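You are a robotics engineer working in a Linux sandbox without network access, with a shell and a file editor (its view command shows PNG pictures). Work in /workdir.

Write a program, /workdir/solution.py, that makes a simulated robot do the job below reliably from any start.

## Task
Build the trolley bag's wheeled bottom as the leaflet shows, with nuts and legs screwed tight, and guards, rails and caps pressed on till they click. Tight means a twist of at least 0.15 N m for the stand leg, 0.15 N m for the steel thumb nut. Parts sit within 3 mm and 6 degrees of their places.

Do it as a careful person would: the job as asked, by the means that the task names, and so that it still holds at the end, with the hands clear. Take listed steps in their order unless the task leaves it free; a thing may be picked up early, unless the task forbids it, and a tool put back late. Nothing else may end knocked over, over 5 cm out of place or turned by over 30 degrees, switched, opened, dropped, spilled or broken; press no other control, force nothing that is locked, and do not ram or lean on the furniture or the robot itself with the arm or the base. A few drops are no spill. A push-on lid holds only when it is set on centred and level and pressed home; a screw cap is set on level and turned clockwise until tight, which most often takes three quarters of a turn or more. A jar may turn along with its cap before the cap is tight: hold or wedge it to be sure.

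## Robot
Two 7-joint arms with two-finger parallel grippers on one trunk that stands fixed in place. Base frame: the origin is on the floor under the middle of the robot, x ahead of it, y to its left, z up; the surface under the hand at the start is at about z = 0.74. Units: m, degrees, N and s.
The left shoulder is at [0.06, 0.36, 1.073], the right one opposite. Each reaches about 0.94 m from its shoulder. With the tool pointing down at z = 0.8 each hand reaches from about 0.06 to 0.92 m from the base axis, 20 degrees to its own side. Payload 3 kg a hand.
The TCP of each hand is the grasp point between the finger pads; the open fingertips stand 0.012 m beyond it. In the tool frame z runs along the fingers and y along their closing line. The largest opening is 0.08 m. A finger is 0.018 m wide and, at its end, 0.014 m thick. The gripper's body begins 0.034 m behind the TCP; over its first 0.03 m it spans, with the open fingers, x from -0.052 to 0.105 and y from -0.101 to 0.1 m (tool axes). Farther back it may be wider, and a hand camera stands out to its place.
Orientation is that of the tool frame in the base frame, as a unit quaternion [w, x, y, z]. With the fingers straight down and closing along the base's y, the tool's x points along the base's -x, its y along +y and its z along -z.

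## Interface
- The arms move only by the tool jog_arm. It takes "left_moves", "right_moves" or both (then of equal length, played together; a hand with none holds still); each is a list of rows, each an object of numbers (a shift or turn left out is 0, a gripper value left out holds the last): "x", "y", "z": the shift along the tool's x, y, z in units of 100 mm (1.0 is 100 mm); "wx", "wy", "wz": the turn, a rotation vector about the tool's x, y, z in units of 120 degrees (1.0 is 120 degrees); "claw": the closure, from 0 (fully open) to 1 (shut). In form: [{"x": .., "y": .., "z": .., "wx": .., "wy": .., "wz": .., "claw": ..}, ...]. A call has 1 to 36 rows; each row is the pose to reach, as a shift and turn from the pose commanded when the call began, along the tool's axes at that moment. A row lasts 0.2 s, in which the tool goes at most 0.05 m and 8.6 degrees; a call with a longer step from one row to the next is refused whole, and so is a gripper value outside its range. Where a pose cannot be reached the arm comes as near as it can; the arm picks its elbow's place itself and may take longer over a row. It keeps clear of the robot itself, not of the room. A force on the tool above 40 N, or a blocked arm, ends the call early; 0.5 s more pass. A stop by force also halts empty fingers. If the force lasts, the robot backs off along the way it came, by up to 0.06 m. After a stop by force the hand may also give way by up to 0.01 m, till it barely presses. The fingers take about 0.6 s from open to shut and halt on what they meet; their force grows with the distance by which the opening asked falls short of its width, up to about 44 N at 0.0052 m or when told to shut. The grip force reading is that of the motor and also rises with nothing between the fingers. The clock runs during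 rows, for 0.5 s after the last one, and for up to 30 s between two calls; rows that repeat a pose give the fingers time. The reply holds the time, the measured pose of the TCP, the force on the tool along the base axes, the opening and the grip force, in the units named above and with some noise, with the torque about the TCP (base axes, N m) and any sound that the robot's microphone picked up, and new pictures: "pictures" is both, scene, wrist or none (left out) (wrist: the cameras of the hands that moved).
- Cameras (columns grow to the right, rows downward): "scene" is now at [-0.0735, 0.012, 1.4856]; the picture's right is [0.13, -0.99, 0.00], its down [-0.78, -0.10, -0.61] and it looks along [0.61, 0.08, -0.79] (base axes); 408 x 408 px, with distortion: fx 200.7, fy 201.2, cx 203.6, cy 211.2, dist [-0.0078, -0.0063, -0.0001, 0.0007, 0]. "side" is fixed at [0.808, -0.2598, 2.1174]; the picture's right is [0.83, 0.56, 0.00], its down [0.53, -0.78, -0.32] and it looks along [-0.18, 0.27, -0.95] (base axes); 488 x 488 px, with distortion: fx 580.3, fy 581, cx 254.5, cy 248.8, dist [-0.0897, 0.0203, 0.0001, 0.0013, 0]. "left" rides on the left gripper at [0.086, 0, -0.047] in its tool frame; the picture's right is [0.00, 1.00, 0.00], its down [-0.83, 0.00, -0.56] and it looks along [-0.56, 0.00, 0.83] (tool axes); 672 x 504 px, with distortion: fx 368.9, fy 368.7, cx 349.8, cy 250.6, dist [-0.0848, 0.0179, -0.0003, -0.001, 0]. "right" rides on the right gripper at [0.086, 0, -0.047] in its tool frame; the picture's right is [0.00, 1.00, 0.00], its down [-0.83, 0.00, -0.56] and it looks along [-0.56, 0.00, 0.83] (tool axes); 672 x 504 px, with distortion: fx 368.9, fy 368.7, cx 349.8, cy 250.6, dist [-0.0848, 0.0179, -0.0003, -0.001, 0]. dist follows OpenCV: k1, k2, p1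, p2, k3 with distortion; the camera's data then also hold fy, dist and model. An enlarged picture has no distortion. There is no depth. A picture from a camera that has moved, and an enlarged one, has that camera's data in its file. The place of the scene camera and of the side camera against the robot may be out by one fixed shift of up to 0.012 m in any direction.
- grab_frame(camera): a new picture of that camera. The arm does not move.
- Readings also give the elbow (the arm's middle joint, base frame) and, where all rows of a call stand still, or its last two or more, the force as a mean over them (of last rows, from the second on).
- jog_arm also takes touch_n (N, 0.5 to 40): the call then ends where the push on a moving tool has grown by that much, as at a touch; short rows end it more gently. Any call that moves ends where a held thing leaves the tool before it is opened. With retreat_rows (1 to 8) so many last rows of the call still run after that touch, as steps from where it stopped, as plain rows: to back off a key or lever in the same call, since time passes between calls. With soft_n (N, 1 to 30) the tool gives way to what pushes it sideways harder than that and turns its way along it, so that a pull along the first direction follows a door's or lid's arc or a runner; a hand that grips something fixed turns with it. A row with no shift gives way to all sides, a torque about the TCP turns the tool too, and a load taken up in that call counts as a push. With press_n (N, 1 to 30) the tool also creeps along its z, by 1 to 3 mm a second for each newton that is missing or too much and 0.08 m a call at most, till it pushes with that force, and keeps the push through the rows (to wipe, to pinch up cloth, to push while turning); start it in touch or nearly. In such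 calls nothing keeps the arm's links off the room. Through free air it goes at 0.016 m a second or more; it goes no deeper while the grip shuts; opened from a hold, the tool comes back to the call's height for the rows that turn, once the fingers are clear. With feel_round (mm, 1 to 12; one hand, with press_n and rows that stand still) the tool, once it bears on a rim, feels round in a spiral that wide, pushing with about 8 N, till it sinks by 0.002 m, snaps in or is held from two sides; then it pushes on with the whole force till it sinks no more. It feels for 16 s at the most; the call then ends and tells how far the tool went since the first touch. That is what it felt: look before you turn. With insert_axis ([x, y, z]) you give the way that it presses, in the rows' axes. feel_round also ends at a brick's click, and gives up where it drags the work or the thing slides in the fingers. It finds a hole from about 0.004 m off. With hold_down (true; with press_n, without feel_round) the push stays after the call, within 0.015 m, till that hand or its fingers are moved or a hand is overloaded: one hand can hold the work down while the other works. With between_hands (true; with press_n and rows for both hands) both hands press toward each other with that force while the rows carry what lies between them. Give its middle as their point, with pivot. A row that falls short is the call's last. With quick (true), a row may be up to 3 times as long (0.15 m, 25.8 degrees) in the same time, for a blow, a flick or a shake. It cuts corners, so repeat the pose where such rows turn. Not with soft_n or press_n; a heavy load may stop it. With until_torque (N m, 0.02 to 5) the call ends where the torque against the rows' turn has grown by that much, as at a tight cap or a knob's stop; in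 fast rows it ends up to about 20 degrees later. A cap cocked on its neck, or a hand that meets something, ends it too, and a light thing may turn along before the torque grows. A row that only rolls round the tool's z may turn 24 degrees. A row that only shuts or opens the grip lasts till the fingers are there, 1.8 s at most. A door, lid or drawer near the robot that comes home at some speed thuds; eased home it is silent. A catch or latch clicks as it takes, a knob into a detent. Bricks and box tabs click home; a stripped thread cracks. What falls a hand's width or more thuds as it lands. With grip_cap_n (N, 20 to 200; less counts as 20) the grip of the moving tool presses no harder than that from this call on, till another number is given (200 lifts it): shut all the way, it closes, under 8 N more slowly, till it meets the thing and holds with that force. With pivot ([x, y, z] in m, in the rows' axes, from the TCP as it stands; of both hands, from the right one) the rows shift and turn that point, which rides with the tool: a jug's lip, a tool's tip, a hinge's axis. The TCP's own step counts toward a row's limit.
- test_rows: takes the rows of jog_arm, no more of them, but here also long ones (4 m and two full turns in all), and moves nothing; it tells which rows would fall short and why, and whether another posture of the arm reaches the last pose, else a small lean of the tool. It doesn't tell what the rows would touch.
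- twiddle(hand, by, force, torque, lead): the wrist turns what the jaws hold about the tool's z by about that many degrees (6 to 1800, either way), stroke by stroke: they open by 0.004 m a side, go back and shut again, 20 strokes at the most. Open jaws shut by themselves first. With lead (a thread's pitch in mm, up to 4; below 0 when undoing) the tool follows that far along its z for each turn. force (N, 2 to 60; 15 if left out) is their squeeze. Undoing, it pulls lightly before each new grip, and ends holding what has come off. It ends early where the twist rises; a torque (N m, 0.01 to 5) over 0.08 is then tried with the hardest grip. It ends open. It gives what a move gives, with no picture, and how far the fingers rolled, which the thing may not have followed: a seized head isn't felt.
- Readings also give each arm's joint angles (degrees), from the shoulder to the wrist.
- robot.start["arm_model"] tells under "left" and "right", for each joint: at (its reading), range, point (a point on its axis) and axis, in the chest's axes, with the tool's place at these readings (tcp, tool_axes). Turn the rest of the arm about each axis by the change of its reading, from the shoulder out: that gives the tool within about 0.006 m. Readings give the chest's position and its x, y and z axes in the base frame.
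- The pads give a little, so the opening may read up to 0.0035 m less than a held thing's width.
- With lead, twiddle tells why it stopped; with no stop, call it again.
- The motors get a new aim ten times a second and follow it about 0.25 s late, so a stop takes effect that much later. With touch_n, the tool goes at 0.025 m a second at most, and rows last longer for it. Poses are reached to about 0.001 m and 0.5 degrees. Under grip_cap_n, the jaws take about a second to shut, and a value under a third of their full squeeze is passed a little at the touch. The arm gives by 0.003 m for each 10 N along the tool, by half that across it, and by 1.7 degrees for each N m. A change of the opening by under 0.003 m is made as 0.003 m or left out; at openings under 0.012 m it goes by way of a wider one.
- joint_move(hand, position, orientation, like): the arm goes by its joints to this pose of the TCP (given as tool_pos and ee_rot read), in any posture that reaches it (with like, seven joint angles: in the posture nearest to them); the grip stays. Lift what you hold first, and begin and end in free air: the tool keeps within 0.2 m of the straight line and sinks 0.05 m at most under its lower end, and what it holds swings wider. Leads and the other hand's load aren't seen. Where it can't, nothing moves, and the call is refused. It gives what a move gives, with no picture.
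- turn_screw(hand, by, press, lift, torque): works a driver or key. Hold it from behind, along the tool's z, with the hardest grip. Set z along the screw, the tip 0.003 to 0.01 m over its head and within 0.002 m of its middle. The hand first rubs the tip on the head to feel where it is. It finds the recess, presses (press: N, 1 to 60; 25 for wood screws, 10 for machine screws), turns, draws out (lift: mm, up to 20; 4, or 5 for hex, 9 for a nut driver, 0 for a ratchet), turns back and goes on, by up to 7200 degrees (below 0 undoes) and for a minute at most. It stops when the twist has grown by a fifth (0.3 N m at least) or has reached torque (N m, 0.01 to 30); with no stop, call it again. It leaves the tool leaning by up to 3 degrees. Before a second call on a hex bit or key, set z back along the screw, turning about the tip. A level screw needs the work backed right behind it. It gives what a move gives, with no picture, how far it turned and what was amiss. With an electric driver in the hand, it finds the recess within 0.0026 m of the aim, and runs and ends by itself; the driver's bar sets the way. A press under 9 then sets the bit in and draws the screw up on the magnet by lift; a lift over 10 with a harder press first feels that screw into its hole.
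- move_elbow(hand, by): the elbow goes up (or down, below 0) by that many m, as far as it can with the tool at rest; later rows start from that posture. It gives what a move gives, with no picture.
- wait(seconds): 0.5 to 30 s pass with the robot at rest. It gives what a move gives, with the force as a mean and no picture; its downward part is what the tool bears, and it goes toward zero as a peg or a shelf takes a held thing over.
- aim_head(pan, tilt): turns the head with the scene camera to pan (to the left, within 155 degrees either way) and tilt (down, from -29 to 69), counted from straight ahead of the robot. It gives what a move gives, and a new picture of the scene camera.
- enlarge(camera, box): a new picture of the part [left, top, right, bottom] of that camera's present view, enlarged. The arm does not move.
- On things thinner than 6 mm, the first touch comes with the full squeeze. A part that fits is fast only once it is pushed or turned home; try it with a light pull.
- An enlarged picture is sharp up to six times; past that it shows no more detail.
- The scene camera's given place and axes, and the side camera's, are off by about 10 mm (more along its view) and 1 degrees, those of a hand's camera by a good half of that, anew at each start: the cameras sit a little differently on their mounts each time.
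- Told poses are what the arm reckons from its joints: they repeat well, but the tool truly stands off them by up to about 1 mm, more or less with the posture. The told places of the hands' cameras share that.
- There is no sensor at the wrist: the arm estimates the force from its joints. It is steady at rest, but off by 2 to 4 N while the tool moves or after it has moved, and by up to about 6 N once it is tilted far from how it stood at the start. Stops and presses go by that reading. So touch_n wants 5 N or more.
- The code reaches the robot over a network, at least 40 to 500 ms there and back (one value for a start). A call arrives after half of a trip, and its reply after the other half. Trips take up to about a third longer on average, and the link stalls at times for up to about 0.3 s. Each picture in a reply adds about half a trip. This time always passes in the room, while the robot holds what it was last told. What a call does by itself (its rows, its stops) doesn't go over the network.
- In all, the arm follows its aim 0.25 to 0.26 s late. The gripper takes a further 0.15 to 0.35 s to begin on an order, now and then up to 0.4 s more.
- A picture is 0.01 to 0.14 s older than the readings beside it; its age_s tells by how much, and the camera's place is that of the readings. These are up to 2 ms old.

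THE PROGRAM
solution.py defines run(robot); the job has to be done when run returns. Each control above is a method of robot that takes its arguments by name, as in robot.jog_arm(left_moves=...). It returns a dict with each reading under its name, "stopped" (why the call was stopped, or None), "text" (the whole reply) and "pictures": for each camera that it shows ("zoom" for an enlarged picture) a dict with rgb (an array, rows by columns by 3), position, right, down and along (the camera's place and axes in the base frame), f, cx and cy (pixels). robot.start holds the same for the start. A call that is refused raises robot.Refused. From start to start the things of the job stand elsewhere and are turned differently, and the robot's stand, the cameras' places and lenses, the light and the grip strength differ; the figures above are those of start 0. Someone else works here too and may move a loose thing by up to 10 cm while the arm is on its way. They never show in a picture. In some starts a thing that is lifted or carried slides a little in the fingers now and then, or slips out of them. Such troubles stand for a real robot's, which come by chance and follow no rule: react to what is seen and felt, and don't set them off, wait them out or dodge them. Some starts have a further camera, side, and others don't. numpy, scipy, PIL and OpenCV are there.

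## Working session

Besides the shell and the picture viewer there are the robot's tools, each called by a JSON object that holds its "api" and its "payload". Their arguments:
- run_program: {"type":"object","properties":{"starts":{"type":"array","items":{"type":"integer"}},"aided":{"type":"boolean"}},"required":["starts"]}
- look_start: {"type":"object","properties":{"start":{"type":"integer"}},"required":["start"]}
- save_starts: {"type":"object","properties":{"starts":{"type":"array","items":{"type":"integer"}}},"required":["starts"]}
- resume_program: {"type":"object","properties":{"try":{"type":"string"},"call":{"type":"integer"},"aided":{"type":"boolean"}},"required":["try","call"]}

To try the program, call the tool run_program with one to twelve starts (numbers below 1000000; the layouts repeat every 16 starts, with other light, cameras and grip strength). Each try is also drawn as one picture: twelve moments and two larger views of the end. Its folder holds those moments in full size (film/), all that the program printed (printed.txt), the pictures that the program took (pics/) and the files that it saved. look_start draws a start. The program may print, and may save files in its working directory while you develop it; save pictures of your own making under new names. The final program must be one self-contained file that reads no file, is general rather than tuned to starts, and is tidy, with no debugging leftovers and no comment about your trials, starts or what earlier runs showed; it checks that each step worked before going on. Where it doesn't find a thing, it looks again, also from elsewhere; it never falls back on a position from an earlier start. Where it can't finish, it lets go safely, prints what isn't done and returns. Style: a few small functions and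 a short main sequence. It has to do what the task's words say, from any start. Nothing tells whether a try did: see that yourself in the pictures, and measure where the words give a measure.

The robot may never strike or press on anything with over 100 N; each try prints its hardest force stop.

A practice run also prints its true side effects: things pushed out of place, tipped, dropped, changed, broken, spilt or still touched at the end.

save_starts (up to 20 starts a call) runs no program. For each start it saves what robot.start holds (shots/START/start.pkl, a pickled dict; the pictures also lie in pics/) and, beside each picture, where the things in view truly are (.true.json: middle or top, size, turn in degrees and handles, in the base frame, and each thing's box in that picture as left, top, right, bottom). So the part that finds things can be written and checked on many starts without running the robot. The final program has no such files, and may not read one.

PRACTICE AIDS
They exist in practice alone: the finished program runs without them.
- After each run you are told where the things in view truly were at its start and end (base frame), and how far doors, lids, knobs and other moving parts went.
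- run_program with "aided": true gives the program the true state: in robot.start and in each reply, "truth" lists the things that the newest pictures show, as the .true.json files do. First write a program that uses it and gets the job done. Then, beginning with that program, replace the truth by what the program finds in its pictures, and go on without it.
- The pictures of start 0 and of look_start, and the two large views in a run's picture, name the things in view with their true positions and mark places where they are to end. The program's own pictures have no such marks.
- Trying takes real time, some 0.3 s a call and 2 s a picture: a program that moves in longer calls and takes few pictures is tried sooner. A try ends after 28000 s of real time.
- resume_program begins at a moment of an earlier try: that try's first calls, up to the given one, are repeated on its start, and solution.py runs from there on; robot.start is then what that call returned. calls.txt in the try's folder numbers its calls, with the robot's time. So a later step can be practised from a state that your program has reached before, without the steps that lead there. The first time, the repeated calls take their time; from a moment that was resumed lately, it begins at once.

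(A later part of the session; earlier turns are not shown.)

```bash
cd /workdir && cat src/f_job.py
```

```text
# ---------------------------------------------------------------- getting ready

ATTEMPTS = 6
SWINGS = (0, 45, -45)  # the sides from which one attempt after another takes its second look


def floor(bench, poses, load=()):
    """The height of the hand that clears everything at these poses; load: points of a held part, in the tool's axes."""
    points = np.vstack([hand_points(80), *load])
    heights = cv2.dilate(bench.heights(), disc(12 * MM))
    return 0.02 + max((heights[cells(p)] - p[:, 2]).max() for p in (apply(T, points) - (0, 0, T[2, 3]) for T in poses))


def fly(arm, bench, T, load=()):
    """Goes to T, just high enough to clear everything even if the load slides down in the fingers."""
    for afresh in (arm.twisted() and not len(load), True):
        if afresh:
            arm.park()
        arm.travel(T, min(1.05, floor(bench, [arm.pose, *arm.path(arm.route(T), 0.02)], load) + 0.015))
        if arm.at(T):
            return
    raise Trouble(f"the {arm.side} arm does not get to the place")


def look_at(arm, bench, target, distance, pitch, swing=0):
    """A view of the target, taken with open fingers from a place clear of everything."""
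    T = arm.vantage(target, distance, pitch, swing)
    fly(arm, bench, shift(z=max(0, floor(bench, [T]) - T[2, 3])) @ T)
    if arm.opening < 0.079:
        arm.grip(0.08)
    return arm.look()


def nearest(arms, point):
    return min(arms, key=lambda arm: norm(arm.shoulder - point))


def locate_base(arm):
    """Looks for the base from high up, from one place after another."""
    for x, y, swing in ((0.58, 0, 0), (0.62, 0.1, 40), (0.55, -0.1, -40), (0.72, 0, 0), (0.45, 0, 0)):
        arm.travel(arm.vantage(np.array([x, y, TABLE]), 0.55, 20, swing), 1.0)
        view = arm.look()
        base = find_base(view, mat_colour(view))
        if base is not None:
            return base
    raise Trouble("the base is not to be seen")


def calibrate(arm, base):
    """Measures how the arm's camera is mounted, and returns the base's pose as this arm sees it."""
    for attempt in range(3):
        TAG[0] = "cal"  #DEV
        base = locate_base(arm) if attempt or base is None else base
        views = []
        for distance, pitch, swing in ((0.3, 25, 0), (0.3, 25, -70), (0.19, 10, 70), (0.24, -15, 0)):
            target = base[:3, 3] + (-0.02, 0.02 * arm.sign, 0)
            arm.travel(arm.vantage(target, distance, pitch, swing * arm.sign), 0.88)
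            views.append(arm.look())
        error, base = hand_eye(views, base)
        for view in views:
            view.pose = view.told @ error
        log("cal", arm.side, untwist(error).round(4), base[:3, 3].round(4), [round(v.agreement(BASE, base)[0], 2) for v in views])  #DEV
        if min(support(view, BASE, base) for view in views) > 0.5:
            arm.mount_error, arm.white = error, mat_colour(views[0])
            return base
    raise Trouble(f"the {arm.side} camera could not be calibrated")


def survey(arm, bench, attempt=0):
    """Views of the bench on the arm's side; each attempt looks from other places."""
    TAG[0] = "survey"  #DEV
    views = []
    offset = 0.025 * min(attempt, 3) * np.array([np.cos(2.4 * attempt), np.sin(2.4 * attempt)])
    spots = [(0.1, 0.02), (0.09, 0.3), (-0.1, 0.3)] + [(-0.12, 0.05)] * (attempt > 0) + [(0, 0.5)] * (attempt > 1)
    for x, y in spots + offset:
        views.append(look_at(arm, bench, bench.base[:3, 3] + (x, y * arm.sign, -0.02), 0.36, 25))
        bench.colours(views[-1], arm.white)
    return views


def get_ready(arms):
    """Calibrates both cameras on the base and takes stock of the bench."""
    bench, views = None, []
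    for arm in arms:
        base = calibrate(arm, bench and bench.base)
        bench = bench or Bench(base)
        arm.frame = shift(*(bench.base - base)[:3, 3].clip(-6 * MM, 6 * MM))
        views += [(view, arm.white) for view in survey(arm, bench)]
    for view, white in views:
        bench.notice(view, white)
    log([(p.kind.name, round(p.trust, 2), round(tilt(p.kind, p.pose))) for p in bench.loose])  #DEV
    return bench


def find_base_again(arm, bench):
    TAG[0] = "base again"  #DEV
    for _ in range(3):
        if bench.follow_base(look_at(arm, bench, bench.base[:3, 3], 0.3, 25)):
            return
        base = locate_base(arm)
        bench.put_base(min(base, base @ turn("z", 180), key=lambda T: norm(T - bench.base)))
    raise Trouble("the base cannot be made out")


def hunt(arms, bench, kind, spot, attempt):
    """Looks closely at a spot from two sides for a part that may lie there in any way."""
    TAG[0] = "hunt " + kind.name  #DEV
    point = np.array([*spot, bench.ground()[cells(spot)] + 15 * MM])
    arm, known = nearest(arms, point), [p for p in bench.loose if p.trust > SURE]
    screens = bench.built() + [(p.shape, p.pose) for p in known if norm(p.middle - point) < 0.2]
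    views = [look_at(arm, bench, point, 0.24, pitch, swing).behind(screens)
             for pitch, swing in ((25, 0), (-3, SWINGS[attempt % 3]))]
    part = bench.likeliest(kind, search(kind, point, views, 0.08), views)
    log("hunt", kind.name, (point * 1e3).round(), (part.middle * 1e3).round(), round(tilt(kind, part.pose)), round(part.trust, 2))  #DEV
    if part.trust > 0.44:
        bench.enter(replace(part, pose=facing(kind, part.pose, np.eye(4))))


def look_round(arms, bench, kind, attempt):
    """Finds the loose parts anew. One that is lost is sought where it left the hand, then wherever something strange lies."""
    views = [(view, arm.white) for arm in sorted(arms, key=Arm.parked) for view in survey(arm, bench, attempt)]
    for view, white in views:
        bench.notice(view, white)
    log([(p.kind.name, round(p.trust, 2), round(tilt(p.kind, p.pose))) for p in bench.loose])  #DEV
    if bench.lost(kind):
        places = bench.let_go[kind][::-1] or [bench.base[:2, 3]]
        strangers = [spot for view, white in views for spot in bench.strangers(view, white, kind)]
        mat = bench.on_mat()
        spots = places[:1] + sorted(strangers + places, key=lambda spot: (not mat[cells(spot)], norm(spot - places[0])))
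        for _ in range(4 + attempt):
            if spots and bench.lost(kind):
                with suppress(Trouble):
                    hunt(arms, bench, kind, spots[0], attempt)
                spots = [spot for spot in spots if norm(spot - spots[0]) > 0.05]


# ---------------------------------------------------------------- taking and setting

def settled(kind, T):
    """A measured pose, set exactly level where it is so within what the pictures can tell."""
    stance = turn("x", kind.rests[0])
    T = tidied(kind, T)
    if kind.name == "wheel":
        T = T if T[2, 1] > 0 else T @ turn("z", 180)
    level = levelled(T @ inv(stance)) @ stance
    level = shift(*apply(T, kind.shape.middle) - apply(level, kind.shape.middle)) @ level
    return level if abs(apply(T - level, kind.shape.corners)[:, 2]).max() < 2.3 * MM else T


def measure(bench, part, views):
    """Fits a part's pose to several views, which have to show it there; it may also lie in some other way."""
    kind, views = part.kind, [view.behind(bench.near(part.middle, part)) for view in views]
    rolls = [0] + [180] * (180 in kind.rests) + [90, 270] * (kind.shape is RAIL)
    starts = [part.pose @ about(kind.shape.middle, turn("x", roll)) for roll in rolls]
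    seen = bench.likeliest(kind, [fit(kind.shape, T, views, (3, 3, 3, 5, 5, 5), WIDE[2:]) for T in starts], views)
    if seen.trust < 0.5:
        log("searching", round(seen.trust, 2))  #DEV
        seen = bench.likeliest(kind, [seen.pose, *search(kind, part.middle, views, 0.03)], views)
    log("measure", kind.name, (seen.middle * 1e3).round(1), round(tilt(kind, settled(kind, facing(kind, seen.pose, part.pose))), 1), round(seen.trust, 2), [round(support(v, kind.shape, seen.pose), 2) for v in views])  #DEV
    record("measure", kind, seen.pose, views)  #DEV
    bench.loose.remove(part)
    if seen.trust < 0.38:
        raise Trouble(f"the {kind.name} is not where it was seen")
    part.pose, part.trust = settled(kind, facing(kind, seen.pose, part.pose)), seen.trust
    bench.enter(part)


def inspect(arm, bench, part, attempt):
    """Looks at a part from close by and from two sides; returns it as now seen, and the views."""
    TAG[0] = "inspect " + part.kind.name  #DEV
    views = [look_at(arm, bench, part.middle, 0.2, 22)]
    bench.notice(views[0], arm.white)
    found = [p for p in bench.lying(part.kind) if norm(p.middle - part.middle) < 0.03]
    part = min(found, key=lambda p: norm(p.middle - part.middle), default=part)
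    bench.loose += [] if found else [part]
    views.append(look_at(arm, bench, part.middle, 0.17, -8, SWINGS[attempt % 3]))
    measure(bench, part, views)
    return part, views


def above(tool, by):
    """A tool pose drawn back upward, square to the fingers' closing line."""
    return shift(*by * unit(np.array([0, 0, 1]) - tool[2, 1] * tool[:3, 1])) @ tool


def nudge(bench, part, push):
    """Pushes a part, with shut fingers, out of a place where it cannot be gripped."""
    if push:
        arm, start, end = push
        log("nudge", arm.side, (start[:3, 3] * 1e3).round(), (end[:3, 3] * 1e3).round(), arm.angles(start).round())  #DEV
        fly(arm, bench, above(start, 0.06))
        arm.grip(0)
        arm.go(start, step=4 * MM, touch_n=9)
        if norm(arm.pose[:3, 3] - start[:3, 3]) < 4 * MM:
            arm.go(end, step=4 * MM, touch_n=12)
            part.pose = shift(*(arm.pose - start)[:3, 3]) @ part.pose
            bench.let_go[part.kind].append(part.middle[:2])
        arm.go(above(arm.pose, 0.05))


def approach(arms, bench, part, seat, attempt):
    """Brings a hand over a part, having measured it; returns the part and its next move."""
    arm = nearest(arms, part.middle)
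    part, views = inspect(arm, bench, part, attempt)
    for _ in range(3):
        planned = part.pose
        planner = Planner(arms, bench, part, attempt)
        move = planner.next_move(planned, bench.base @ seat.pose)
        if not move:
            nudge(bench, part, planner.best_push(planned))
            raise Trouble(f"the {part.kind.name} could not be gripped as it lay")
        log("plan", move.arm.side, move.final, move.arm.angles(planned @ move.spin @ move.grasp.tool).round(), move.arm.angles(bench.base @ move.goal @ move.grasp.tool).round(), (move.goal[:3, 3] * 1e3).round(), round(tilt(part.kind, move.goal)), move.grasp.cost, move.stroke, bool(move.relay))  #DEV
        if move.arm is not arm:
            arm = move.arm
            views = [look_at(arm, bench, part.middle, 0.2, *way) for way in ((22, 0), (-3, SWINGS[attempt % 3]))]
        tool = planned @ move.spin @ move.grasp.tool
        fly(arm, bench, above(tool, 0.05))
        TAG[0] = "over " + part.kind.name  #DEV
        views.append(arm.look())
        measure(bench, part, views)
        move.spin = min(spins(part.kind), key=lambda s: norm(part.pose @ s @ move.grasp.tool - tool))
        if norm(untwist(inv(tool) @ part.pose @ move.spin @ move.grasp.tool)[3:]) < np.radians(10):
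            return part, move
    raise Trouble(f"the {part.kind.name} cannot be made out")


def close_on(arm, tool, width):
    """Lets the open fingers down to a pose and shuts them on a thing of this width in mm; returns how they miss it."""
    if abs(arm.opening / MM - width - 7) > 2:
        arm.grip((width + 7) * MM)
    arm.go(above(tool, 0.024))
    arm.settle(above(tool, 0.024))
    arm.go(tool, step=4 * MM, touch_n=9)
    if norm(arm.pose[:3, 3] - tool[:3, 3]) > 2.5 * MM:
        arm.snags.append(tool)
        raise Trouble("the fingers do not get down to the part")
    miss = untwist(inv(arm.pose) @ tool)
    arm.grip(0)
    log("taken", round(arm.opening / MM - width, 1), (miss * (1e3, 1e3, 1e3, 57, 57, 57)).round(1))  #DEV
    if not arm.holds(width):
        raise Trouble("the fingers have missed the part")
    return twist(miss * (1, 0, 1, 0, 1, 0))


def release(arm, width):
    """Opens the fingers just enough, and rises."""
    arm.grip(max(width * MM, arm.opening * (arm.opening > (width + 8) * MM)) + 7 * MM)
    clear = above(arm.pose, 0.035)
    arm.go(clear)
    if arm.pose[2, 3] < clear[2, 3] - 3 * MM:
        arm.go(clear)


def in_hand(view, kind, held):
    """A held part's pose in the tool's axes, measured again. Small shifts along the line of sight count less."""
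    expected = view.tool @ held
    starts = [expected, view.slide(kind.shape, expected, 30, view.tool[:3, 1])]
    pose, _ = best_fit(kind.shape, starts, view, (1.5, 0.3, 1.5, 0.6, 2, 0.3), axes=view.tool)
    slip = untwist(inv(view.tool) @ pose @ inv(held))
    record("hover", kind, pose, [view])  #DEV
    log("held", kind.name, (slip * (1e3, 1e3, 1e3, 57, 57, 57)).round(1), round(support(view, kind.shape, pose), 2))  #DEV
    if support(view, kind.shape, pose) < 0.38 or norm(slip[:3]) > 5 * MM or norm(slip[3:]) > np.radians(10):
        raise Trouble(f"the {kind.name} has slipped in the fingers")
    return shift(-0.6 * slip[0].clip(-MM, MM)) @ twist(slip) @ held


def carry(arm, bench, kind, held, pose):
    """Carries a part to a pose and looks at it there; returns how it is then held, and the view."""
    arm.go(above(arm.pose, 0.02))
    fly(arm, bench, pose @ inv(held), apply(held, kind.shape.points))
    TAG[0] = "hover " + kind.name  #DEV
    view = arm.look()
    return in_hand(view, kind, held), view


def hand_over(bench, kind, move, held):
    """Passes a held part to the other hand, to which the move then belongs; returns how that hand holds it."""
    giver, taker, meeting = move.arm, move.arm.other, shift(0.5, 0, 0.94)
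    meeting[:3, :3] = Rotation.align_vectors([(0, -arm.sign, -1) for arm in (giver, taker)],
                                             [g.tool[:3, 2] for g in (move.grasp, move.relay)])[0].as_matrix()
    held, view = carry(giver, bench, kind, held, meeting)
    tool = view.tool @ held @ move.relay.tool
    try:
        if taker.go(above(tool, 0.16), above(tool, 0.06)) or not taker.at(above(tool, 0.06)):
            raise Trouble(f"the other hand does not get at the {kind.name}")
        held = close_on(taker, tool, move.relay.width) @ inv(move.relay.tool)
        move.arm, move.grasp = taker, move.relay
    finally:
        release(move.arm.other, 45)
        move.arm.other.go(above(move.arm.other.pose, 0.13))
    return held


def hover(bench, kind, move, held):
    """Carries a part to above its goal and looks again at both; returns how it is held, and where it has to go."""
    held, view = carry(move.arm, bench, kind, held, shift(z=(kind.lead + 22) * MM) @ bench.base @ move.goal)
    view = view.behind([(kind.shape, view.tool @ held)])
    if not bench.follow_base(view) and move.final:
        raise Trouble("the base has moved")
    goal = bench.base @ move.goal
    for shape, cradle in bench.built():
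        if shape is CRADLE and norm((cradle - goal)[:2, 3]) < 5 * MM:
            seen = view.behind([(s, T) for s, T in bench.built() if s in (NUT, WHEEL)])
            host = fit(CRADLE, cradle, [seen], (0.5, 0.5, 0.2, 0.05, 0.05, 0.5))
            log("host", (untwist(inv(cradle) @ host) * (1e3, 1e3, 1e3, 57, 57, 57)).round(1), np.round(seen.agreement(CRADLE, host), 2))  #DEV
            goal = host @ inv(cradle) @ goal
    return held, goal


def lower(arm, tool, lead):
    """Lets the hand down to a pose, from lead mm above it, till it bears; returns by how many mm it falls short."""
    start = shift(z=(lead + 3) * MM) @ tool
    arm.go(start)
    if not arm.settle(start):
        raise Trouble(f"the {arm.side} arm does not get to the place")
    arm.go(shift(z=tool[2, 3] - arm.pose[2, 3] - 4 * MM) @ arm.pose, step=1.5 * MM, touch_n=7)
    log("lowered", ((arm.pose[:3, 3] - tool[:3, 3]) * 1e3).round(1))  #DEV
    return (arm.pose[2, 3] - tool[2, 3]) / MM


def push(arm, force, **options):
    """Pushes straight down for a moment."""
    arm.jog([{"z": 0}] * 6, press_n=force, insert_axis=(-arm.pose[2, :3]).tolist(), **options)


def set_on(bench, kind, move, held):
    """Lowers a held part to its goal, feeling for the pins where it has to; returns the goal as last seen."""
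    play = kind.play if move.final else 5 + kind.drop
    for _ in range(3):
        held, place = hover(bench, kind, move, held)
        tool = place @ inv(held)
        short = lower(move.arm, tool, kind.lead)
        if short > play and move.final:
            push(move.arm, 12, feel_round=3)
            short = (move.arm.pose[2, 3] - tool[2, 3]) / MM
            log("felt", ((move.arm.pose[:3, 3] - tool[:3, 3]) * 1e3).round(1))  #DEV
        if short <= play or move.arm.clicked:
            return place
    move.arm.snags.append(tool)
    raise Trouble(f"the {kind.name} does not go down to its place")


def put_back(arm, bench, part, tool):
    """Sets a held part down where the hand, at this pose, took it."""
    arm.go(above(arm.pose, 0.02))
    fly(arm, bench, shift(z=0.03) @ tool, apply(inv(tool) @ part.pose, part.shape.points))
    lower(arm, tool, 20)
    bench.loose.append(part)


# ---------------------------------------------------------------- fastening

def swing(tool, axis, degrees):
    """A tool pose turned clockwise about the upright axis through a point, or about its own z if that is all but it."""
    if angle(tool[:3, 2], (0, 0, -1)) < 2.5:
        return tool @ turn("z", degrees)
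    return about(axis, turn("z", -degrees)) @ tool


def stroke_poses(tool, axis, stroke):
    steps = int(np.ceil(stroke / (20 if angle(tool[:3, 2], (0, 0, -1)) < 2.5 else 8.4)))
    return [swing(tool, axis, a) for a in np.linspace(0, stroke, steps + 1)]


def wind(move, axis):
    """Makes as many strokes as one call holds, bearing down on the way there; True where the twist stopped it."""
    there = stroke_poses(move.arm.pose, axis, move.stroke)
    rows = move.arm.rows([shift(z=-2 * MM) @ T for T in (*there, there[-1])] + there[::-1] + there[:1])
    rows[len(there)]["claw"], rows[-1]["claw"] = 1 - (move.grasp.width + 6) / 80, 1
    return bool(move.arm.jog(rows * (36 // len(rows)), until_torque=0.25))


def small_turns(arm, axis, stroke):
    """Turns the hand in small steps, and yields the twist that it reads after each."""
    for _ in range(int(min(stroke, 75) / 3)):
        arm.jog(arm.rows([swing(arm.pose, axis, 3)]))
        yield arm.read("wrist_torque")[2]


def idle_twist(move, place):
    """The twist that the arm reads while the empty hand makes a stroke above a part."""
    move.arm.grip((move.grasp.width + 7) * MM)
    move.arm.go(above(place @ move.grasp.tool, 0.04))
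    return np.mean(list(small_turns(move.arm, place[:3, 3], move.stroke)))


def tighten(bench, seat, move, axis, idle):
    """Turns on for a stroke and counts the signs of a tight part; that the base turns along counts twice."""
    arm, twists, openings = move.arm, [], []

    def base_heading():
        bench.follow_base(arm.look([(seat.shape, bench.base @ seat.pose)]))
        return heading(bench.base)

    TAG[0] = "tighten"  #DEV
    arm.jog(arm.rows([shift(z=-2 * MM) @ arm.pose]))
    start = base_heading()
    for step, reading in enumerate(small_turns(arm, axis, move.stroke), 1):
        twists.append(reading - idle)
        openings.append(arm.opening / MM)
        resists = sum(twists[-6:]) / 6 > 0.26
        spreads = step > 2 and openings[-2] - min(openings[:-1]) > (0.15 if max(twists[-4:]) > 0.25 else 0.45)
        drags = (step % 5 == 0 or sum(twists[-2:]) / 2 > 0.17) and (start - base_heading() + 180) % 360 > 181.3
        if resists or spreads or drags:
            break
    log("tight" if resists or spreads or drags else "loose", seat.kind.name, int(resists), int(spreads), int(drags), round(start - heading(bench.base), 1), *[f"{t * 100:.0f}/{o * 10 % 100:.0f}" for t, o in zip(twists, openings)])  #DEV
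    return int(resists) + int(spreads) + 2 * int(drags)


def screw(bench, seat, move):
    """Turns a part that stands on its thread till it is tight, and looks at it between the turns."""
    arm, width, wound, stopped, signs = move.arm, move.grasp.width, False, False, 0
    idle = idle_twist(move, bench.base @ move.goal)
    log("idle", round(idle, 2))  #DEV
    for _ in range(30):
        TAG[0] = "screw"  #DEV
        gap = bench.gap(seat, arm.look())
        if gap is None:
            raise Trouble(f"the {seat.kind.name} is not on its thread")
        place = bench.base @ move.goal
        try:
            close_on(arm, shift(z=1.5 * MM) @ place @ move.grasp.tool, width)
            wound = not (signs or wound and gap < (2 if stopped else 1))
            if wound:
                stopped = any(wind(move, place[:3, 3]) for _ in range(int(np.clip(gap / 1.2, 1, 3))))
            else:
                signs += tighten(bench, seat, move, place[:3, 3], idle)
        finally:
            release(arm, width)
        if signs > 1:
            return
    raise Trouble(f"the {seat.kind.name} does not get tight")


def press(arm):
    """Presses a held part down, harder and harder, till it clicks."""
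    for force in (15, 22, 30):
        if not arm.clicked:
            push(arm, force)
            log("pressed", force, arm.clicked, (arm.pose[:3, 3] * 1e3).round(1))  #DEV
    if not arm.clicked:
        raise Trouble("the part does not click home")


# ---------------------------------------------------------------- the job

def transfer(bench, part, seat, move):
    """Carries out a move and lets go; on its seat the part is first pressed home or started on its thread."""
    arm, kind = move.arm, part.kind
    try:
        held = close_on(arm, part.pose @ move.spin @ move.grasp.tool, move.grasp.width) @ inv(move.grasp.tool)
        bench.loose.remove(part)
        origin, arm.clicked = arm.pose, False
        try:
            if move.relay:
                held = hand_over(bench, kind, move, held)
                arm, part.pose = move.arm, bench.base @ move.goal
                origin, arm.clicked = part.pose @ move.grasp.tool, False
            place = set_on(bench, kind, move, held)
        except Trouble:
            if arm.opening > 4 * MM:
                put_back(arm, bench, part, origin)
            raise
        if move.final and kind.finish == "screw":
            arm.jog(arm.rows(stroke_poses(shift(z=-MM) @ arm.pose, place[:3, 3], move.stroke)), until_torque=0.35)
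        if move.final and kind.finish == "click":
            press(arm)
            seat.fast = True
    finally:
        bench.let_go[kind].append(arm.pose[:2, 3])
        release(arm, move.grasp.width)
    return Part(kind, place)


def wrong_way_up(arm, bench, seat):
    """Whether a nut that has just been set on has slid down over its thread."""
    TAG[0] = "set nut"  #DEV
    gap = bench.gap(seat, arm.look()) if seat.shape is NUT else None
    return gap is not None and gap < 3.5


def bring(arms, bench, seat, attempt):
    """Brings a loose part to its seat, by way of other places where it has to be turned over or passed on."""
    alike = bench.lying(seat.kind)
    if not alike:
        raise Trouble(f"no {seat.kind.name} is to be seen")
    alike.sort(key=lambda p: -p.trust - 0.2 * (norm(p.middle - bench.base[:3, 3]) < 0.17))
    part = alike[attempt // 2 % len(alike)]
    for _ in range(9):
        part, move = approach(arms, bench, part, seat, attempt)
        part = transfer(bench, part, seat, move)
        if move.final and wrong_way_up(move.arm, bench, seat):
            part.pose = upturned(part.pose)
        elif move.final:
            return move
        bench.loose.append(part)
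    raise Trouble(f"the {seat.kind.name} does not stay upright")


def resume(arms, bench, seat, attempt):
    """Takes stock after a failed step; returns a move for going on where the part is on its seat, else None."""
    arm = nearest(arms, (bench.base @ seat.pose)[:3, 3])
    find_base_again(arm, bench)
    TAG[0] = "seat"  #DEV
    middle = apply(bench.base @ seat.pose, seat.shape.middle)
    views = [look_at(arm, bench, middle, 0.17, 5 * (attempt % 3), swing) for swing in (35, -35)]
    gaps, place = [bench.gap(seat, view) for view in views], bench.base @ seat.pose
    there = None not in gaps and {"screw": True, "click": False, "": min(gaps) < 2.5}[seat.kind.finish]
    inverted = any(norm(p.middle - middle) < 0.015 and tilt(p.kind, p.pose) > 170 for p in bench.lying(KINDS["nut"]))
    if inverted or not (there or seat.fast):
        return look_round(arms, bench, seat.kind, attempt)
    bench.loose = [p for p in bench.loose if norm(p.middle - middle) > 0.015]
    move = Planner(arms, bench, seat, attempt).next_move(place, place)
    if not (move and move.final):
        raise Trouble(f"there is no way to get at the {seat.kind.name}")
    fly(move.arm, bench, above(bench.base @ move.goal @ move.grasp.tool, 0.04), apply(inv(move.grasp.tool), seat.shape.points))
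    return move


def mount(arms, bench, seat, attempt):
    """Puts a part on its seat and fastens it; it counts as mounted only where it is then seen there."""
    move = attempt and resume(arms, bench, seat, attempt) or bring(arms, bench, seat, attempt)
    if seat.kind.finish == "screw" and not seat.fast:
        screw(bench, seat, move)
        seat.fast = True
    TAG[0] = "check " + seat.kind.name  #DEV
    gap = bench.gap(seat, move.arm.look())
    if gap is None or gap > 2.5:
        seat.fast &= seat.kind.finish == "click"
        raise Trouble(f"the {seat.kind.name} does not sit in its place")
    bench.mounted.append(seat)


def within_reach(arms, bench):
    """The base's pose, drawn toward the robot as far as it takes for an upright hand to reach every nut."""
    for pull in np.arange(0, 0.08, 0.005):
        base = shift(-pull) @ bench.base
        tools = np.array([tool_pose(apply(base, np.array([x, y, 20]) * MM), 0) for x, y in CRADLE_STUDS])
        if np.min([arm.strain(tools) for arm in arms], 0).max() < 0.3:
            break
    return base


def slide_base(arms, bench, target, attempt):
    """Draws the base across the mat by one of its cradles, unless it is near the target already."""
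    def arrived():
        return norm((bench.base - target)[:3, 3]) < 12 * MM and abs(heading(inv(target) @ bench.base)) < 10

    if attempt:
        find_base_again(min(arms, key=Arm.parked), bench)
    if arrived():
        return
    TAG[0] = "slide"  #DEV
    grips = [p.pose @ shift(z=0.028) @ DOWN for p in bench.mounted if p.shape is CRADLE]
    arm, grip = min(product(arms, grips), key=lambda c: c[0].strain(np.array([bench.base, target]) @ c[1]).max())
    fly(arm, bench, above(bench.base @ grip, 0.05))
    if not bench.follow_base(arm.look()):
        raise Trouble("the base has moved")
    try:
        close_on(arm, bench.base @ grip, 45)
        arm.go(shift(z=arm.pose[2, 3] - (target @ grip)[2, 3]) @ target @ grip, step=4 * MM, touch_n=15)
        bench.put_base(arm.pose @ inv(grip))
    finally:
        release(arm, 45)
    find_base_again(arm, bench)
    if not arrived():
        raise Trouble("the base does not slide into place")


def persist(step, *arguments):
    """Carries out a step, and begins it again where it fails."""
    for attempt in range(ATTEMPTS):
        try:
            return step(*arguments, attempt)
        except Trouble as trouble:
            print(f"Trying again: {trouble}.")
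            log("TROUBLE", trouble)  #DEV
    return log("GIVING UP")  #DEV
    raise Trouble("a step keeps failing")


def build(arms, bench, todo):
    """Mounts the parts in the leaflet's order. For the screwing, the base is drawn within reach if need be."""
    home = bench.base
    home = HOME.setdefault(0, home)  #DEV
    while todo:
        dump(20 - len(todo), arms, bench, home=home)  #DEV
        kind = todo[0].kind
        if kind.name == "nut" and bench.missing(kind) == 4:
            persist(slide_base, arms, bench, within_reach(arms, bench))
        if kind.name == "wheel" and bench.missing(kind) == 2:
            persist(slide_base, arms, bench, home)
        persist(mount, arms, bench, todo[0])
        todo.pop(0)


def run(robot):
    arms = [Arm(robot, "right"), Arm(robot, "left")]
    arms[0].other, arms[1].other = arms[::-1]
    todo = leaflet()
    try:
        build(arms, get_ready(arms), todo)
    except Trouble as trouble:
        print(f"Stopped, as {trouble}. Not done: {', '.join(seat.kind.name for seat in todo)}.")
    for arm in arms:
        arm.park()
```

```bash
cd /workdir && cat src/b_parts.py && grep -nE "cost|nudge|TROUBLE|measure|plan" runs/036_start54/log.txt | head -60
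```

```text
# ---------------------------------------------------------------- the kit (mm)

SIGNS = list(product((1, -1), repeat=2))
LEG_STUDS = [(-76, 108), (-76, -108)]
CRADLE_STUDS = [(x, y) for y in (108, -108) for x in (87, -13)]
HANDLE_PINS = [(-58, 54), (-58, -54)]
RAIL_PINS = [(x, y) for x in (80, 44) for y in (45, -45)]
BASE_HEIGHT, BOARD_HEIGHT = 27.7 * MM, 8 * MM

STUDS = [(x, y, 17.9) for x, y in LEG_STUDS] + [(x, y, 13.9) for x, y in CRADLE_STUDS]
BASE = Shape([np.vstack([slab(214.5 - 2 * d, 289.5 - 2 * d, 17.8 - d, -24.5, -z, x=1.8)
                         for d, z in ((0, 3.9), (0.52, 1.95), (1.95, 0.52), (3.9, 0))])]
             + [pin(x, y, 3.9, 0, 13) for x, y in HANDLE_PINS] + [pin(x, y, 2.9, 0, 11.5) for x, y in RAIL_PINS],
             [(x, y, z, 3, 1) for x, y, z in STUDS], [pin(x, y, 4, 0, z - 0.1) for x, y, z in STUDS], step=4)

HORN = [(4.6, 29.1), (19.8, 29.1), (17.5, 40.4), (7.1, 40.4), (4.6, 36.4)]
CRADLE = Shape([slab(128, 52, 10, 0, 5)] + paired(
    prism([(-26, 4), (26, 4), (19.8, 29.1), (-19.8, 29.1)], 12.5, 22.5), prism(HORN, 12.5, 22.5),
    prism(HORN, -22.5, -12.5), pin(-12.5, 18, 2.7, 40.4, 48.5)), [(x, 0, 5, 4.7, 1) for x in (50, -50)])
NUT = Shape([lathe((11.8, 0), (12.4, 1), (12.4, 11.1), (11.8, 12.1))], [(0, 0, 12.1, 4.15, 1), (0, 0, 0, 4.15, -1)])
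PLATE = Shape([slab(134, 58, 8, 0, 4)], [(45 * a, 18 * b, 4, 3.7, 1) for a, b in SIGNS])
RAIL = Shape([np.vstack([slab(123.5 - 2 * d, 14.8 - 2 * d, 5.7 - d, z, 13.7 - z) for d, z in ((0, 1.1), (0.3, 0.3), (1.1, 0))])],
             [(x, 0, 0, 3, -1) for x in (45, -45)])
HANDLE = Shape([box(-28, 28, -9.7, 9.7, 19.6, 27.2)] + paired(
    slab(26, 24, 5, 0, 4.3, x=54), prism([(28, 27.2), (25, 19.6), (42.4, 4.3), (35.4, 0.5)], -9.7, 9.7)),
    [(x, 0, 4.3, 4.7, 1) for x in (54, -54)])
CAP = Shape([lathe((9.4, 0), (9.4, 9.9), (7.1, 12.5))], [(0, 0, 0, 4, -1)])
COLLAR = Shape([lathe((18, 0), (18, 7.3), (16.5, 8.8))], [(0, 0, 8.8, 4.6, 1), (0, 0, 0, 4.6, -1)])
LEG = Shape([lathe((13.6, 0), (13.6, 44.5)), lathe((12.4, 44.5), (12.4, 49), (12, 50.5), (10.9, 51.6), (9.4, 52))],
            [(0, 0, 0, 4.3, -1)])
WHEEL = Shape([lathe(*[(r, k * z) for k in (1, -1) for r, z in ((27, 4.7), (25.9, 6.8), (23.2, 10.4))]),
               lathe((3.3, -22), (3.3, 22), n=16)], [(0, 0, 10.4 * k, 18, k) for k in (1, -1)])
GUARD = Shape(paired(slab(72, 52, 8, 0, 8.5).clip((-36, 12.5, 0)), box(28.3, 36, -12.5, 12.5, 0, 8.5)),
              [(-12.5 * k, 18 * k, z, 3, up) for k in (1, -1) for z, up in ((8.5, 1), (0, -1))])


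@dataclass
class Hold:
    """A way to grip a part, across its width unless turned."""
    width: float
    height: float  # of the contact
    over: float  # how far the fingertips reach past the contact
    lean: int = 40  # how far the hand may lean, about the fingers' closing line
    yaw: int = 0
    aside: float = 0  # how far off the part's middle it grips
    cost: float = 0
    rough: bool = False  # whether it only serves to lay the part down elsewhere
    side: int = 0  # how far round the part's length the hand stands from its top


@dataclass(eq=False)
class Kind:
    """A kind of part and how it is handled."""
    name: str
    shape: Shape
    colour: str
    rests: tuple  # the rolls about its x axis in which it can lie; it is mounted in the first
    holds: list
    lead: float  # how far above its seat it meets what guides it
    play: float = 2.5  # how far above its seat it may come to bear, once guided
    round: bool = False
    finish: str = ""
    drop: float = 0  # how far above its place it may be let go


def along(hold, fair, far):
    """A hold at a part's middle, and the same farther out."""
    return [hold, replace(hold, aside=fair, cost=hold.cost + 8), replace(hold, aside=far, cost=hold.cost + 12, rough=True)]


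def fallen(width, height, over, aside, side):
    """A hold by which a part that has fallen over is moved, or passed from hand to hand."""
    return Hold(width, height, over, 20, 0, aside, 8, True, side)


def lengthwise(length):
    """A hold by both ends, for a round part that lies on its side."""
    return Hold(length, length / 2, 4, 0, 90, 0, 8, True, 90)


KINDS = {k.name: k for k in (
    Kind("cradle", CRADLE, "grey", (0, 90, 180), [
        Hold(45, 25, 9), Hold(46.5, 25, 8, 120, 90, 17.5, 8, True), fallen(52, 2.5, 1.6, 48, 0),
        fallen(5, 2.5, -8, 50, 90), fallen(52, 2.5, 5, 48, 180)], 14),
    Kind("nut", NUT, "grey", (0, 90), [Hold(24.6, 6, 3, 180), Hold(24.6, 6, 3, 0, 0, 4, 8, True), lengthwise(12.1)], 9, 11, True, "screw"),
    Kind("kick plate", PLATE, "grey", (0,), along(Hold(58, 2, 5), 28, 50), 11.5, 8.5, drop=6),
    Kind("rail", RAIL, "grey", (0, 90, 180), [
        *along(Hold(14.7, 6.9, 5), 36, 52),
        *(fallen(width, 6.9, 5, x, side) for width, side in ((13.9, 90), (14.7, 180)) for x in (0, 25, 48))],
        7.5, 3, False, "click"),
    Kind("handle", HANDLE, "teal", (0, 90), [Hold(19.4, 23.5, 9), fallen(19.4, 23.5, 9, 17, 0), fallen(4.3, 2.1, 4, 57, 90)], 13),
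    Kind("cap", CAP, "red", (0, 90, 180), [Hold(18.8, 6, 4.5, 180), Hold(18.8, 6, 4.5, 0, 0, 4, 8), lengthwise(12.5)], 8.7, 3, True, "click"),
    Kind("collar", COLLAR, "red", (0, 90, 180), [Hold(35.4, 4.4, 3.4, 180)], 18, 2.5, True),
    Kind("leg", LEG, "grey", (0, 90, 180), [Hold(26.6, 36, 9, 180), lengthwise(52)], 9, 7.3, True, "screw"),
    Kind("wheel", WHEEL, "orange", (90, 30), [Hold(20.8, 21, 6), Hold(54, 0, 6, 130, 90, cost=3)], 17, 4.5, True, drop=2),
    Kind("guard", GUARD, "red", (0, 90, 180), [
        Hold(52, 4.3, 3.3, 180), Hold(72, 4.3, 3.3, 180, 90, cost=3), Hold(52, 4.3, 3.3, 180, 0, 22, 12, True),
        Hold(72, 4.3, 3.3, 180, 90, 17, 14, True)], 18, 3, False, "click"))}
DESK = Shape([box(0, 2000, -1000, 1000, 0, TABLE / MM)], step=999)
SHELL = Kind("base", BASE, "grey", (0,), [], 0)


@dataclass(eq=False)
class Part:
    kind: Kind
    pose: np.ndarray
    trust: float = 1.0
    fast: bool = False  # whether it has clicked home or been screwed tight

    @property
    def shape(self):
        return self.kind.shape

    @property
    def middle(self):
        return apply(self.pose, self.shape.middle)


def tilt(kind, T):
    """How far a part is from standing as it does when mounted."""
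    return angle((T @ turn("x", -kind.rests[0]))[:3, 2], (0, 0, 1))


def upturned(T):
    """A nut's pose, turned over."""
    return T @ about(NUT.middle, turn("x", 180))


def facing(kind, T, like):
    """A nut looks the same from both sides, so its pose is taken to be the one that faces most like another."""
    return upturned(T) if kind.shape is NUT and T[:3, 2] @ like[:3, 2] < 0 else T


def leaflet():
    """The parts in the order of the leaflet, each with its pose in the base's axes."""
    def at(name, spots, z, yaw=0):
        kind = KINDS[name]
        return [Part(kind, shift(x * MM, y * MM, z * MM) @ turn("z", yaw) @ turn("x", kind.rests[0])) for x, y in spots]

    cradles = [(37, 108), (37, -108)]
    return (at("cradle", cradles, 0) + at("nut", CRADLE_STUDS, 5) + at("kick plate", [(62, 0)], 0, 90)
            + at("rail", [(80, 0), (44, 0)], 4, 90) + at("handle", [(-58, 0)], 0, 90) + at("cap", HANDLE_PINS, 4.3)
            + at("collar", LEG_STUDS, 0) + at("leg", LEG_STUDS, 9.2) + at("wheel", cradles, 34.6)
            + at("guard", cradles, 41.6))


# ---------------------------------------------------------------- the hand (mm, tool axes)

def fingers(opening, spare=0):
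    """The shape of the two fingers at an opening given in m."""
    y, w = opening / MM / 2, 9.5 + spare
    tip = box(-w, w, y - spare, y + 14 + spare, -9, 12 + spare)
    shank = np.vstack([box(-w, w, y + 8, y + 14 + spare, -9, 8), box(-w - 2, w + 2, y + 10, y + 27 + spare, -36, -29)])
    return Shape(paired(tip, shank), step=99)


@lru_cache(maxsize=None)
def hand_points(width):
    """Points on the hand's underside and edges, with its fingers opened to pass a thing of this width in mm."""
    y = min(width / 2 + 3.5, 40)
    finger = [cage(-9, 9, y, y + 14, -9, 12, 2.5), cage(-10, 10, y + 8, y + 19, -19, -9, 5),
              cage(-11, 11, y + 10, y + 26, -34, -19, 6)]
    palm = cage(-23, 23, -103, 103, -110, -33.5, 8)
    palm[:, 0] *= np.interp(palm[:, 2], (-110, -33.5), (1.35, 1))
    body = [palm, cage(-54, -22, -19, 19, -84, -41, 9), cage(78, 108, -24, 24, -85, -49, 9),
            cage(-48, 48, -48, 48, -160, -110, 25), cage(-60, 60, -60, 60, -280, -160, 40)]
    return (np.vstack(paired(*finger) + body) * MM).astype(np.float32)


PADS = Shape([box(-9.35, 8.15, 40.3 * k, 49.85 * k, -4.7, 10.65) for k in (1, -1)], step=1)
DOWN = turn("y", 180)
CAMERA = shift(0.086, 0, -0.047) @ turn("y", -34.22) @ turn("z", 90)

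11:measure kick plate [ 845.7 -129.9  756.9] 5.0 0.14 [0.14, 0.25]
12:TROUBLE the kick plate is not where it was seen
59:measure kick plate [793.9 -31.  758.6] 23.5 0.8 [0.89, 0.8]
60:cost inf direct inf start inf finish 1.5 0
61:nudge right [ 799. -121.  769.] [799. -68. 769.] [ 15. -20.   0.]
67:TROUBLE the kick plate could not be gripped as it lay
108:measure kick plate [803.   -8.2 746.3] 3.9 0.79 [0.79, 0.92]
109:cost inf direct inf start inf finish 1.5 0
110:nudge right [811.  -5. 757.] [836. -16. 757.] [ 30. -20.   0.]
115:TROUBLE the kick plate could not be gripped as it lay
156:measure kick plate [805.1  -7.3 746.1] 3.8 0.78 [0.78, 0.87]
157:cost inf direct inf start inf finish 2.3 0
158:nudge right [750. -75. 761.] [770. -55. 761.] [-45.  -0.   0.]
164:TROUBLE the kick plate could not be gripped as it lay
205:measure kick plate [824.3   7.9 745.8] 3.6 0.8 [0.87, 0.8]
206:cost inf direct inf start inf finish 1.7 0
207:nudge right [821.  -7. 756.] [841. -27. 756.] [195.  20.   0.]
214:TROUBLE the kick plate could not be gripped as it lay
256:measure kick plate [825.4   8.2 745.8] 3.6 0.82 [0.85, 0.82]
257:cost inf direct inf start inf finish 2.4 0
258:nudge right [822.  -7. 756.] [842. -27. 756.] [ 30. -20.   0.]
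264:TROUBLE the kick plate could not be gripped as it lay
```

```bash
cd /workdir && grep -nE "cost|nudge|TROUBLE|measure|plan|taken|lowered" runs/038_*/log.txt | head -90; cat src/z_dev.py; cat t75.py
```

```text
11:measure leg [636.7 188.9 781. ] 91.7 0.78 [0.78, 0.79]
12:cost inf direct inf start inf finish 1.9 0
13:nudge left [639. 219. 803.] [659. 171. 803.] [-15.  20.   0.]
19:TROUBLE the leg could not be gripped as it lay
56:measure leg [668.4 182.4 781.4] 91.9 0.72 [0.82, 0.72]
57:cost 39.4 direct inf start 5.2 finish 2.2 12
58:plan left False [-14.   2.  15.] [-196.   -0.   -0.] [19. 43. 14.] 90 2.4 0 False
61:measure leg [668.3 182.3 781.1] 91.9 0.67 [0.81, 0.72, 0.67]
68:taken -0.7 [ 0.4 -0.3  0.3 -0.2  0.1  0.1]
77:lowered [0.7 0.1 1. ]
86:measure leg [663.3 164.3 780.5] 93.9 0.78 [0.78, 0.82]
87:cost 35.8 direct inf start 1.6 finish 2.2 9
88:plan left False [-16.  -4.  -0.] [-16.  -0.   0.] [19. 43. 14.] 90 1.2000000000000002 0 False
91:measure leg [663.  163.9 781.3] 93.1 0.7 [0.79, 0.76, 0.7]
99:taken -0.3 [ 0.5 -0.4 -0.2  0.  -0.4 -0. ]
110:lowered [ 0.2 -0.2  0.7]
118:measure leg [663.1 164.3 780.9] 93.6 0.78 [0.78, 0.81]
119:cost 35.8 direct inf start 1.6 finish 2.2 9
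120:plan left False [-16.  -4.   0.] [-16.  -0.   0.] [19. 43. 14.] 90 1.2000000000000002 0 False
123:measure leg [663.1 164.3 781. ] 93.3 0.66 [0.78, 0.78, 0.66]
128:taken -0.3 [ 0.4 -0.3 -0.3 -0.1 -0.2 -0.3]
136:lowered [0.6 0.  0.7]
144:measure leg [663.6 164.3 781. ] 93.5 0.79 [0.79, 0.81]
145:cost 35.7 direct inf start 1.6 finish 2.2 10
146:plan left False [-16.  -4.   0.] [-16.  -0.   0.] [19. 43. 14.] 90 1.2000000000000002 0 False
149:measure leg [663.4 164.1 781.2] 93.4 0.7 [0.81, 0.76, 0.7]
154:taken -0.3 [-0.  -0.1  0.2 -0.1  0.1 -0.2]
162:lowered [0.8 0.4 0.6]
170:measure leg [663.7 164.5 781.6] 93.5 0.81 [0.81, 0.82]
171:cost 35.8 direct inf start 1.6 finish 2.2 10
172:plan left False [-16.  -3.   0.] [-16.  -0.   0.] [19. 43. 14.] 90 1.2000000000000002 0 False
175:measure leg [663.7 164.6 781.3] 93.3 0.7 [0.83, 0.79, 0.7]
180:taken -0.3 [ 0.3  0.1  0.6 -0.2  0.4  0.2]
188:lowered [0.7 0.1 0.8]
196:measure leg [663.9 164.8 780.4] 93.7 0.79 [0.79, 0.82]
197:cost 35.8 direct inf start 1.6 finish 2.2 10
198:plan left False [-16.  -4.   0.] [-16.  -0.   0.] [19. 43. 14.] 90 1.2000000000000002 0 False
201:measure leg [663.7 164.5 781.4] 93.2 0.7 [0.8, 0.75, 0.7]
206:taken -0.3 [ 0.4  0.1 -0.1  0.1 -0.2  0.1]
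214:lowered [0.4 0.5 0.3]
222:measure leg [664.5 165.  780.5] 93.8 0.79 [0.79, 0.82]
223:cost 35.8 direct inf start 1.6 finish 2.2 10
224:plan left False [-16.  -4.   0.] [-16.  -0.   0.] [19. 43. 14.] 90 1.2000000000000002 0 False
227:measure leg [664.2 164.7 781.3] 93.0 0.7 [0.8, 0.77, 0.7]
232:taken -0.5 [-0.5 -0.8 -1.2  0.3 -0.1 -0. ]
240:lowered [ 0.6 -0.2  0.5]
248:measure leg [664.5 163.6 780.8] 94.0 0.81 [0.82, 0.81]
249:cost 35.8 direct inf start 1.6 finish 2.2 9
250:plan left False [-16.  -4.   0.] [-16.  -0.   0.] [19. 43. 14.] 90 1.2000000000000002 0 False
253:measure leg [664.1 163.3 781.3] 93.9 0.73 [0.83, 0.79, 0.73]
259:taken -0.5 [-0.6 -0.3  0.2 -0.3  0.3  0.1]
268:lowered [1.2 0.2 0.5]
276:measure leg [665.6 164.9 780.8] 94.2 0.8 [0.83, 0.8]
277:cost 36.0 direct inf start 3.2 finish 2.2 10
278:plan left False [-16.  -4.  -0.] [-16.  -0.   0.] [19. 43. 14.] 90 2.4 0 False
281:measure leg [665.4 164.7 781.2] 93.9 0.76 [0.84, 0.77, 0.76]
288:taken -0.7 [-0.2  0.  -0.1 -0.3  0.1 -0. ]
296:lowered [ 0.9 -0.1  1. ]
299:TROUBLE the leg does not stay upright
343:measure leg [663.9 165.  780.7] 93.7 0.65 [0.83, 0.65]
344:cost 35.4 direct inf start 2.8 finish 3.3 14
345:plan left False [-16.  -4.  -0.] [-91.  -0.   0.] [-100.  284.   -6.] 90 1.2000000000000002 0 False
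348:measure leg [663.8 164.9 781. ] 93.7 0.64 [0.82, 0.64, 0.74]
355:taken -0.5 [-0.6 -0.1 -0.3  0.1  0.2  0. ]
363:lowered [-0.   0.4  0.3]
371:measure leg [571.  428.5 760.5] 93.4 0.81 [0.83, 0.81]
372:cost 24.6 direct inf start 1.5 finish 3.3 11
373:plan left False [-91. -33.   0.] [-90.  60.   0.] [-6. 50.  0.] 0 1.2000000000000002 0 False
376:measure leg [570.4 428.7 761. ] 92.7 0.7 [0.83, 0.76, 0.7]
383:taken -1.2 [ 0.3 -0.4  0.2 -0.2  0.   0.1]
393:lowered [-0.3 -0.1 -0.1]
403:measure leg [663.9 164.7 793.3] 0.0 0.75 [0.75, 0.75]
404:cost 3.8 direct 3.8 start 0.5 finish 3.3 0
405:plan left True [-19.  -0.   0.] [29. -0.  0.] [ -76. -108.    9.] 0 0 150 False
408:measure leg [663.7 164.8 793.6] 0.0 0.67 [0.67, 0.73, 0.67]
416:taken -0.7 [-0.6 -0.4  0.   0.2 -0.1 -0.1]
425:lowered [ 0.6 -0.1  4.5]
463:taken -0.7 [-0.4 -0.1 -0.7 -0.2  0.2 -0.3]
476:taken -0.9 [ 0.   0.2  0.1  0.1  0.  -0.1]
490:taken -0.9 [-0.2 -0.3 -0.7 -0.3 -0.1  0. ]
501:taken -0.9 [-0.5  0.5 -0.5 -0.1  0.2 -0.1]
511:taken -1.0 [ 0.3  0.2 -0.5  0.1  0.1 -0.3]
522:taken -0.9 [ 0.4  0.4  0.4  0.  -0.1  0.2]
573:taken -1.0 [-0.3 -0.1 -0.6  0.1 -0.2  0. ]
574:   . 4510.2 l 20 {'until_torque': 0.25} [590.8   5.5 817.6] [-3.   0.1  0.1] [-0.5, -0.9, -1.8] -0.12 0.0256 J 22 36 12 107 -12 38 38 E 1.28 stops so far: 1, the hardest at 40 N stopped in row 4 (left hand): the torque grew by the amount asked; the commanded pose is now the measured one
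585:taken -1.0 [ 0.4 -0.5 -0.   0.1 -0.4 -0. ]
611:taken -0.9 [-0.   0.5  0.3  0.  -0.1 -0.1]

def overlay(v,items,sc=2,crop=None,gain=1.3):
    im=cv2.resize((255*(v.rgb[...,::-1]/255.)**(1/gain)).astype(np.uint8),None,fx=sc,fy=sc,interpolation=cv2.INTER_CUBIC)
    allp=[np.zeros((0,2))]
    for sh,T,*txt in items:
        uv=(v.outline(sh,T)[1]+0.5)*sc-0.5; allp.append(uv)
        for p in uv: cv2.circle(im,(int(p[0]*16),int(p[1]*16)),10,(0,255,255),-1,cv2.LINE_AA,4)
        if txt and len(uv): cv2.putText(im,txt[0],tuple(int(a) for a in uv.min(0)),0,0.45,(255,255,255),1)
    a=np.vstack(allp)
    if crop is not None and len(a):
        lo=np.maximum(a.min(0)-crop,0).astype(int); hi=(a.max(0)+crop).astype(int)
        im=im[lo[1]:hi[1],lo[0]:hi[0]]
    return im

import pickle as _pk
np.set_printoptions(suppress=True,linewidth=200,legacy='1.25')
LOG=[]; SHOTS=[0]; TAG=['']; HOME={}
def log(*a):
    with open('log.txt','a') as f: print(*a,file=f)
def note(arm,rows,options):
    r=arm.reading
    extra=[l[:260] for l in r['text'].split('\n') if l and not l.startswith(('left_','right_','left j','right j','chest','head','time'))]
    log('   .',r['time_s'],arm.side[0],len(rows),options or '',(arm.pose[:3,3]*1e3).round(1),arm.angles(arm.pose).round(1),arm.read('contact_force'),arm.read('wrist_torque')[2],arm.opening,'J',*np.rint(arm.read('joint angles')).astype(int),'E',round(arm.read('elbow')[2],2),*extra)
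def keep(arm,view):
    SHOTS[0]+=1; p=dict(arm.reading['pictures'][arm.side]); p.update(side=arm.side,frame=arm.frame,mount_error=arm.mount_error,tool=arm.pose,opening=arm.opening,white=arm.white,tag=TAG[0])
    view.n=SHOTS[0]; _pk.dump(p,open(f'p{SHOTS[0]:03d}.pkl','wb')); log('   picture',SHOTS[0],TAG[0])
def reload(path):
    p=_pk.load(open(path,'rb')); v=View(p); v.told=p['frame']@v.told; v.pose=v.told@p['mount_error']; v.tool=p['tool']; v.opening=p['opening']; v.p=p
    return v

def dump(name,arms,bench,**more):
    d=dict(arms={a.side:(a.frame,a.sag,a.mount_error,a.white,0) for a in arms},base=bench.base,mat=np.packbits(bench.mat),board=np.packbits(bench.board),
      loose=[(p.kind.name,p.pose,p.trust) for p in bench.loose],mounted=[(p.kind.name,p.pose,p.trust) for p in bench.mounted],time=max(a.reading['time_s'] for a in arms),**more)
    _pk.dump(d,open(f'state_{name}.pkl','wb')); log('STATE',name,d['time'])
def restore(d,robot):
    arms=[Arm(robot,s) for s in ('right','left')]; arms[0].other,arms[1].other=arms[::-1]
    for a in arms: a.frame,a.sag,a.mount_error,a.white,_=d['arms'][a.side]
    b=Bench(d['base']); b.mat,b.board=(np.unpackbits(d[k])[:b.mat.size].reshape(b.mat.shape)>0 for k in('mat','board'))
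    b.loose,b.mounted=([Part(KINDS[n],T,t) for n,T,t in d[k]] for k in('loose','mounted'))
    return arms,b
NAMES={id(k.shape):n for n,k in {**KINDS,'base':SHELL}.items()}
def record(what,kind,pose,views):
    with open('obs.pkl','ab') as f: _pk.dump((what,kind.name,pose,[(v.n,[(NAMES[id(s)],T) for s,T in v.screens if id(s) in NAMES]) for v in views]),f)
def observations(run):
    out=[]
    with open(f'/workdir/runs/{run}/obs.pkl','rb') as f:
        while f.peek(1): out.append(_pk.load(f))
    return out
def revive(run,n,screens=()):
    v=reload(f'/workdir/runs/{run}/p{n:03d}.pkl'); v.n=n; v.screens=[(fingers(v.opening,.5),v.told@inv(CAMERA))]+[({**KINDS,'base':SHELL}[k].shape,T) for k,T in screens]; return v
from c33 import *
import sys,time
ims=[]
for k in map(int,sys.argv[1:]):
    arms,b,p,seat,vs=setup(C33[k]); t=time.time(); P=Planner(arms,b,p); r=P.best_push(p.pose)
    h=b.heights(); i,j=cells(p.middle); im=cv2.applyColorMap(np.uint8(((h-TABLE)/0.08).clip(0,1)*255),cv2.COLORMAP_TURBO)
    im=cv2.resize(im[i-70:i+70,j-70:j+70],None,fx=3,fy=3,interpolation=cv2.INTER_NEAREST)
    if r:
        arm,a,e=r; print(k,p.kind.name,arm.side,(a[:3,3]*1e3).round(),((e-a)[:3,3]*1e3).round(),arm.angles(a).round(),round(time.time()-t))
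        for T,c in((a,(255,255,255)),(e,(0,0,0))):
            q=apply(T,hand_points(SHUT)); u,v=cells(q[hand_points(SHUT)[:,2]>0.011])
            for x,y in zip(u,v): cv2.circle(im,(int(y-j+70)*3,int(x-i+70)*3),1,c,-1)
    else: print(k,'none',round(time.time()-t))
    ims.append(im[::-1,::-1])
sheet(ims,4)
```

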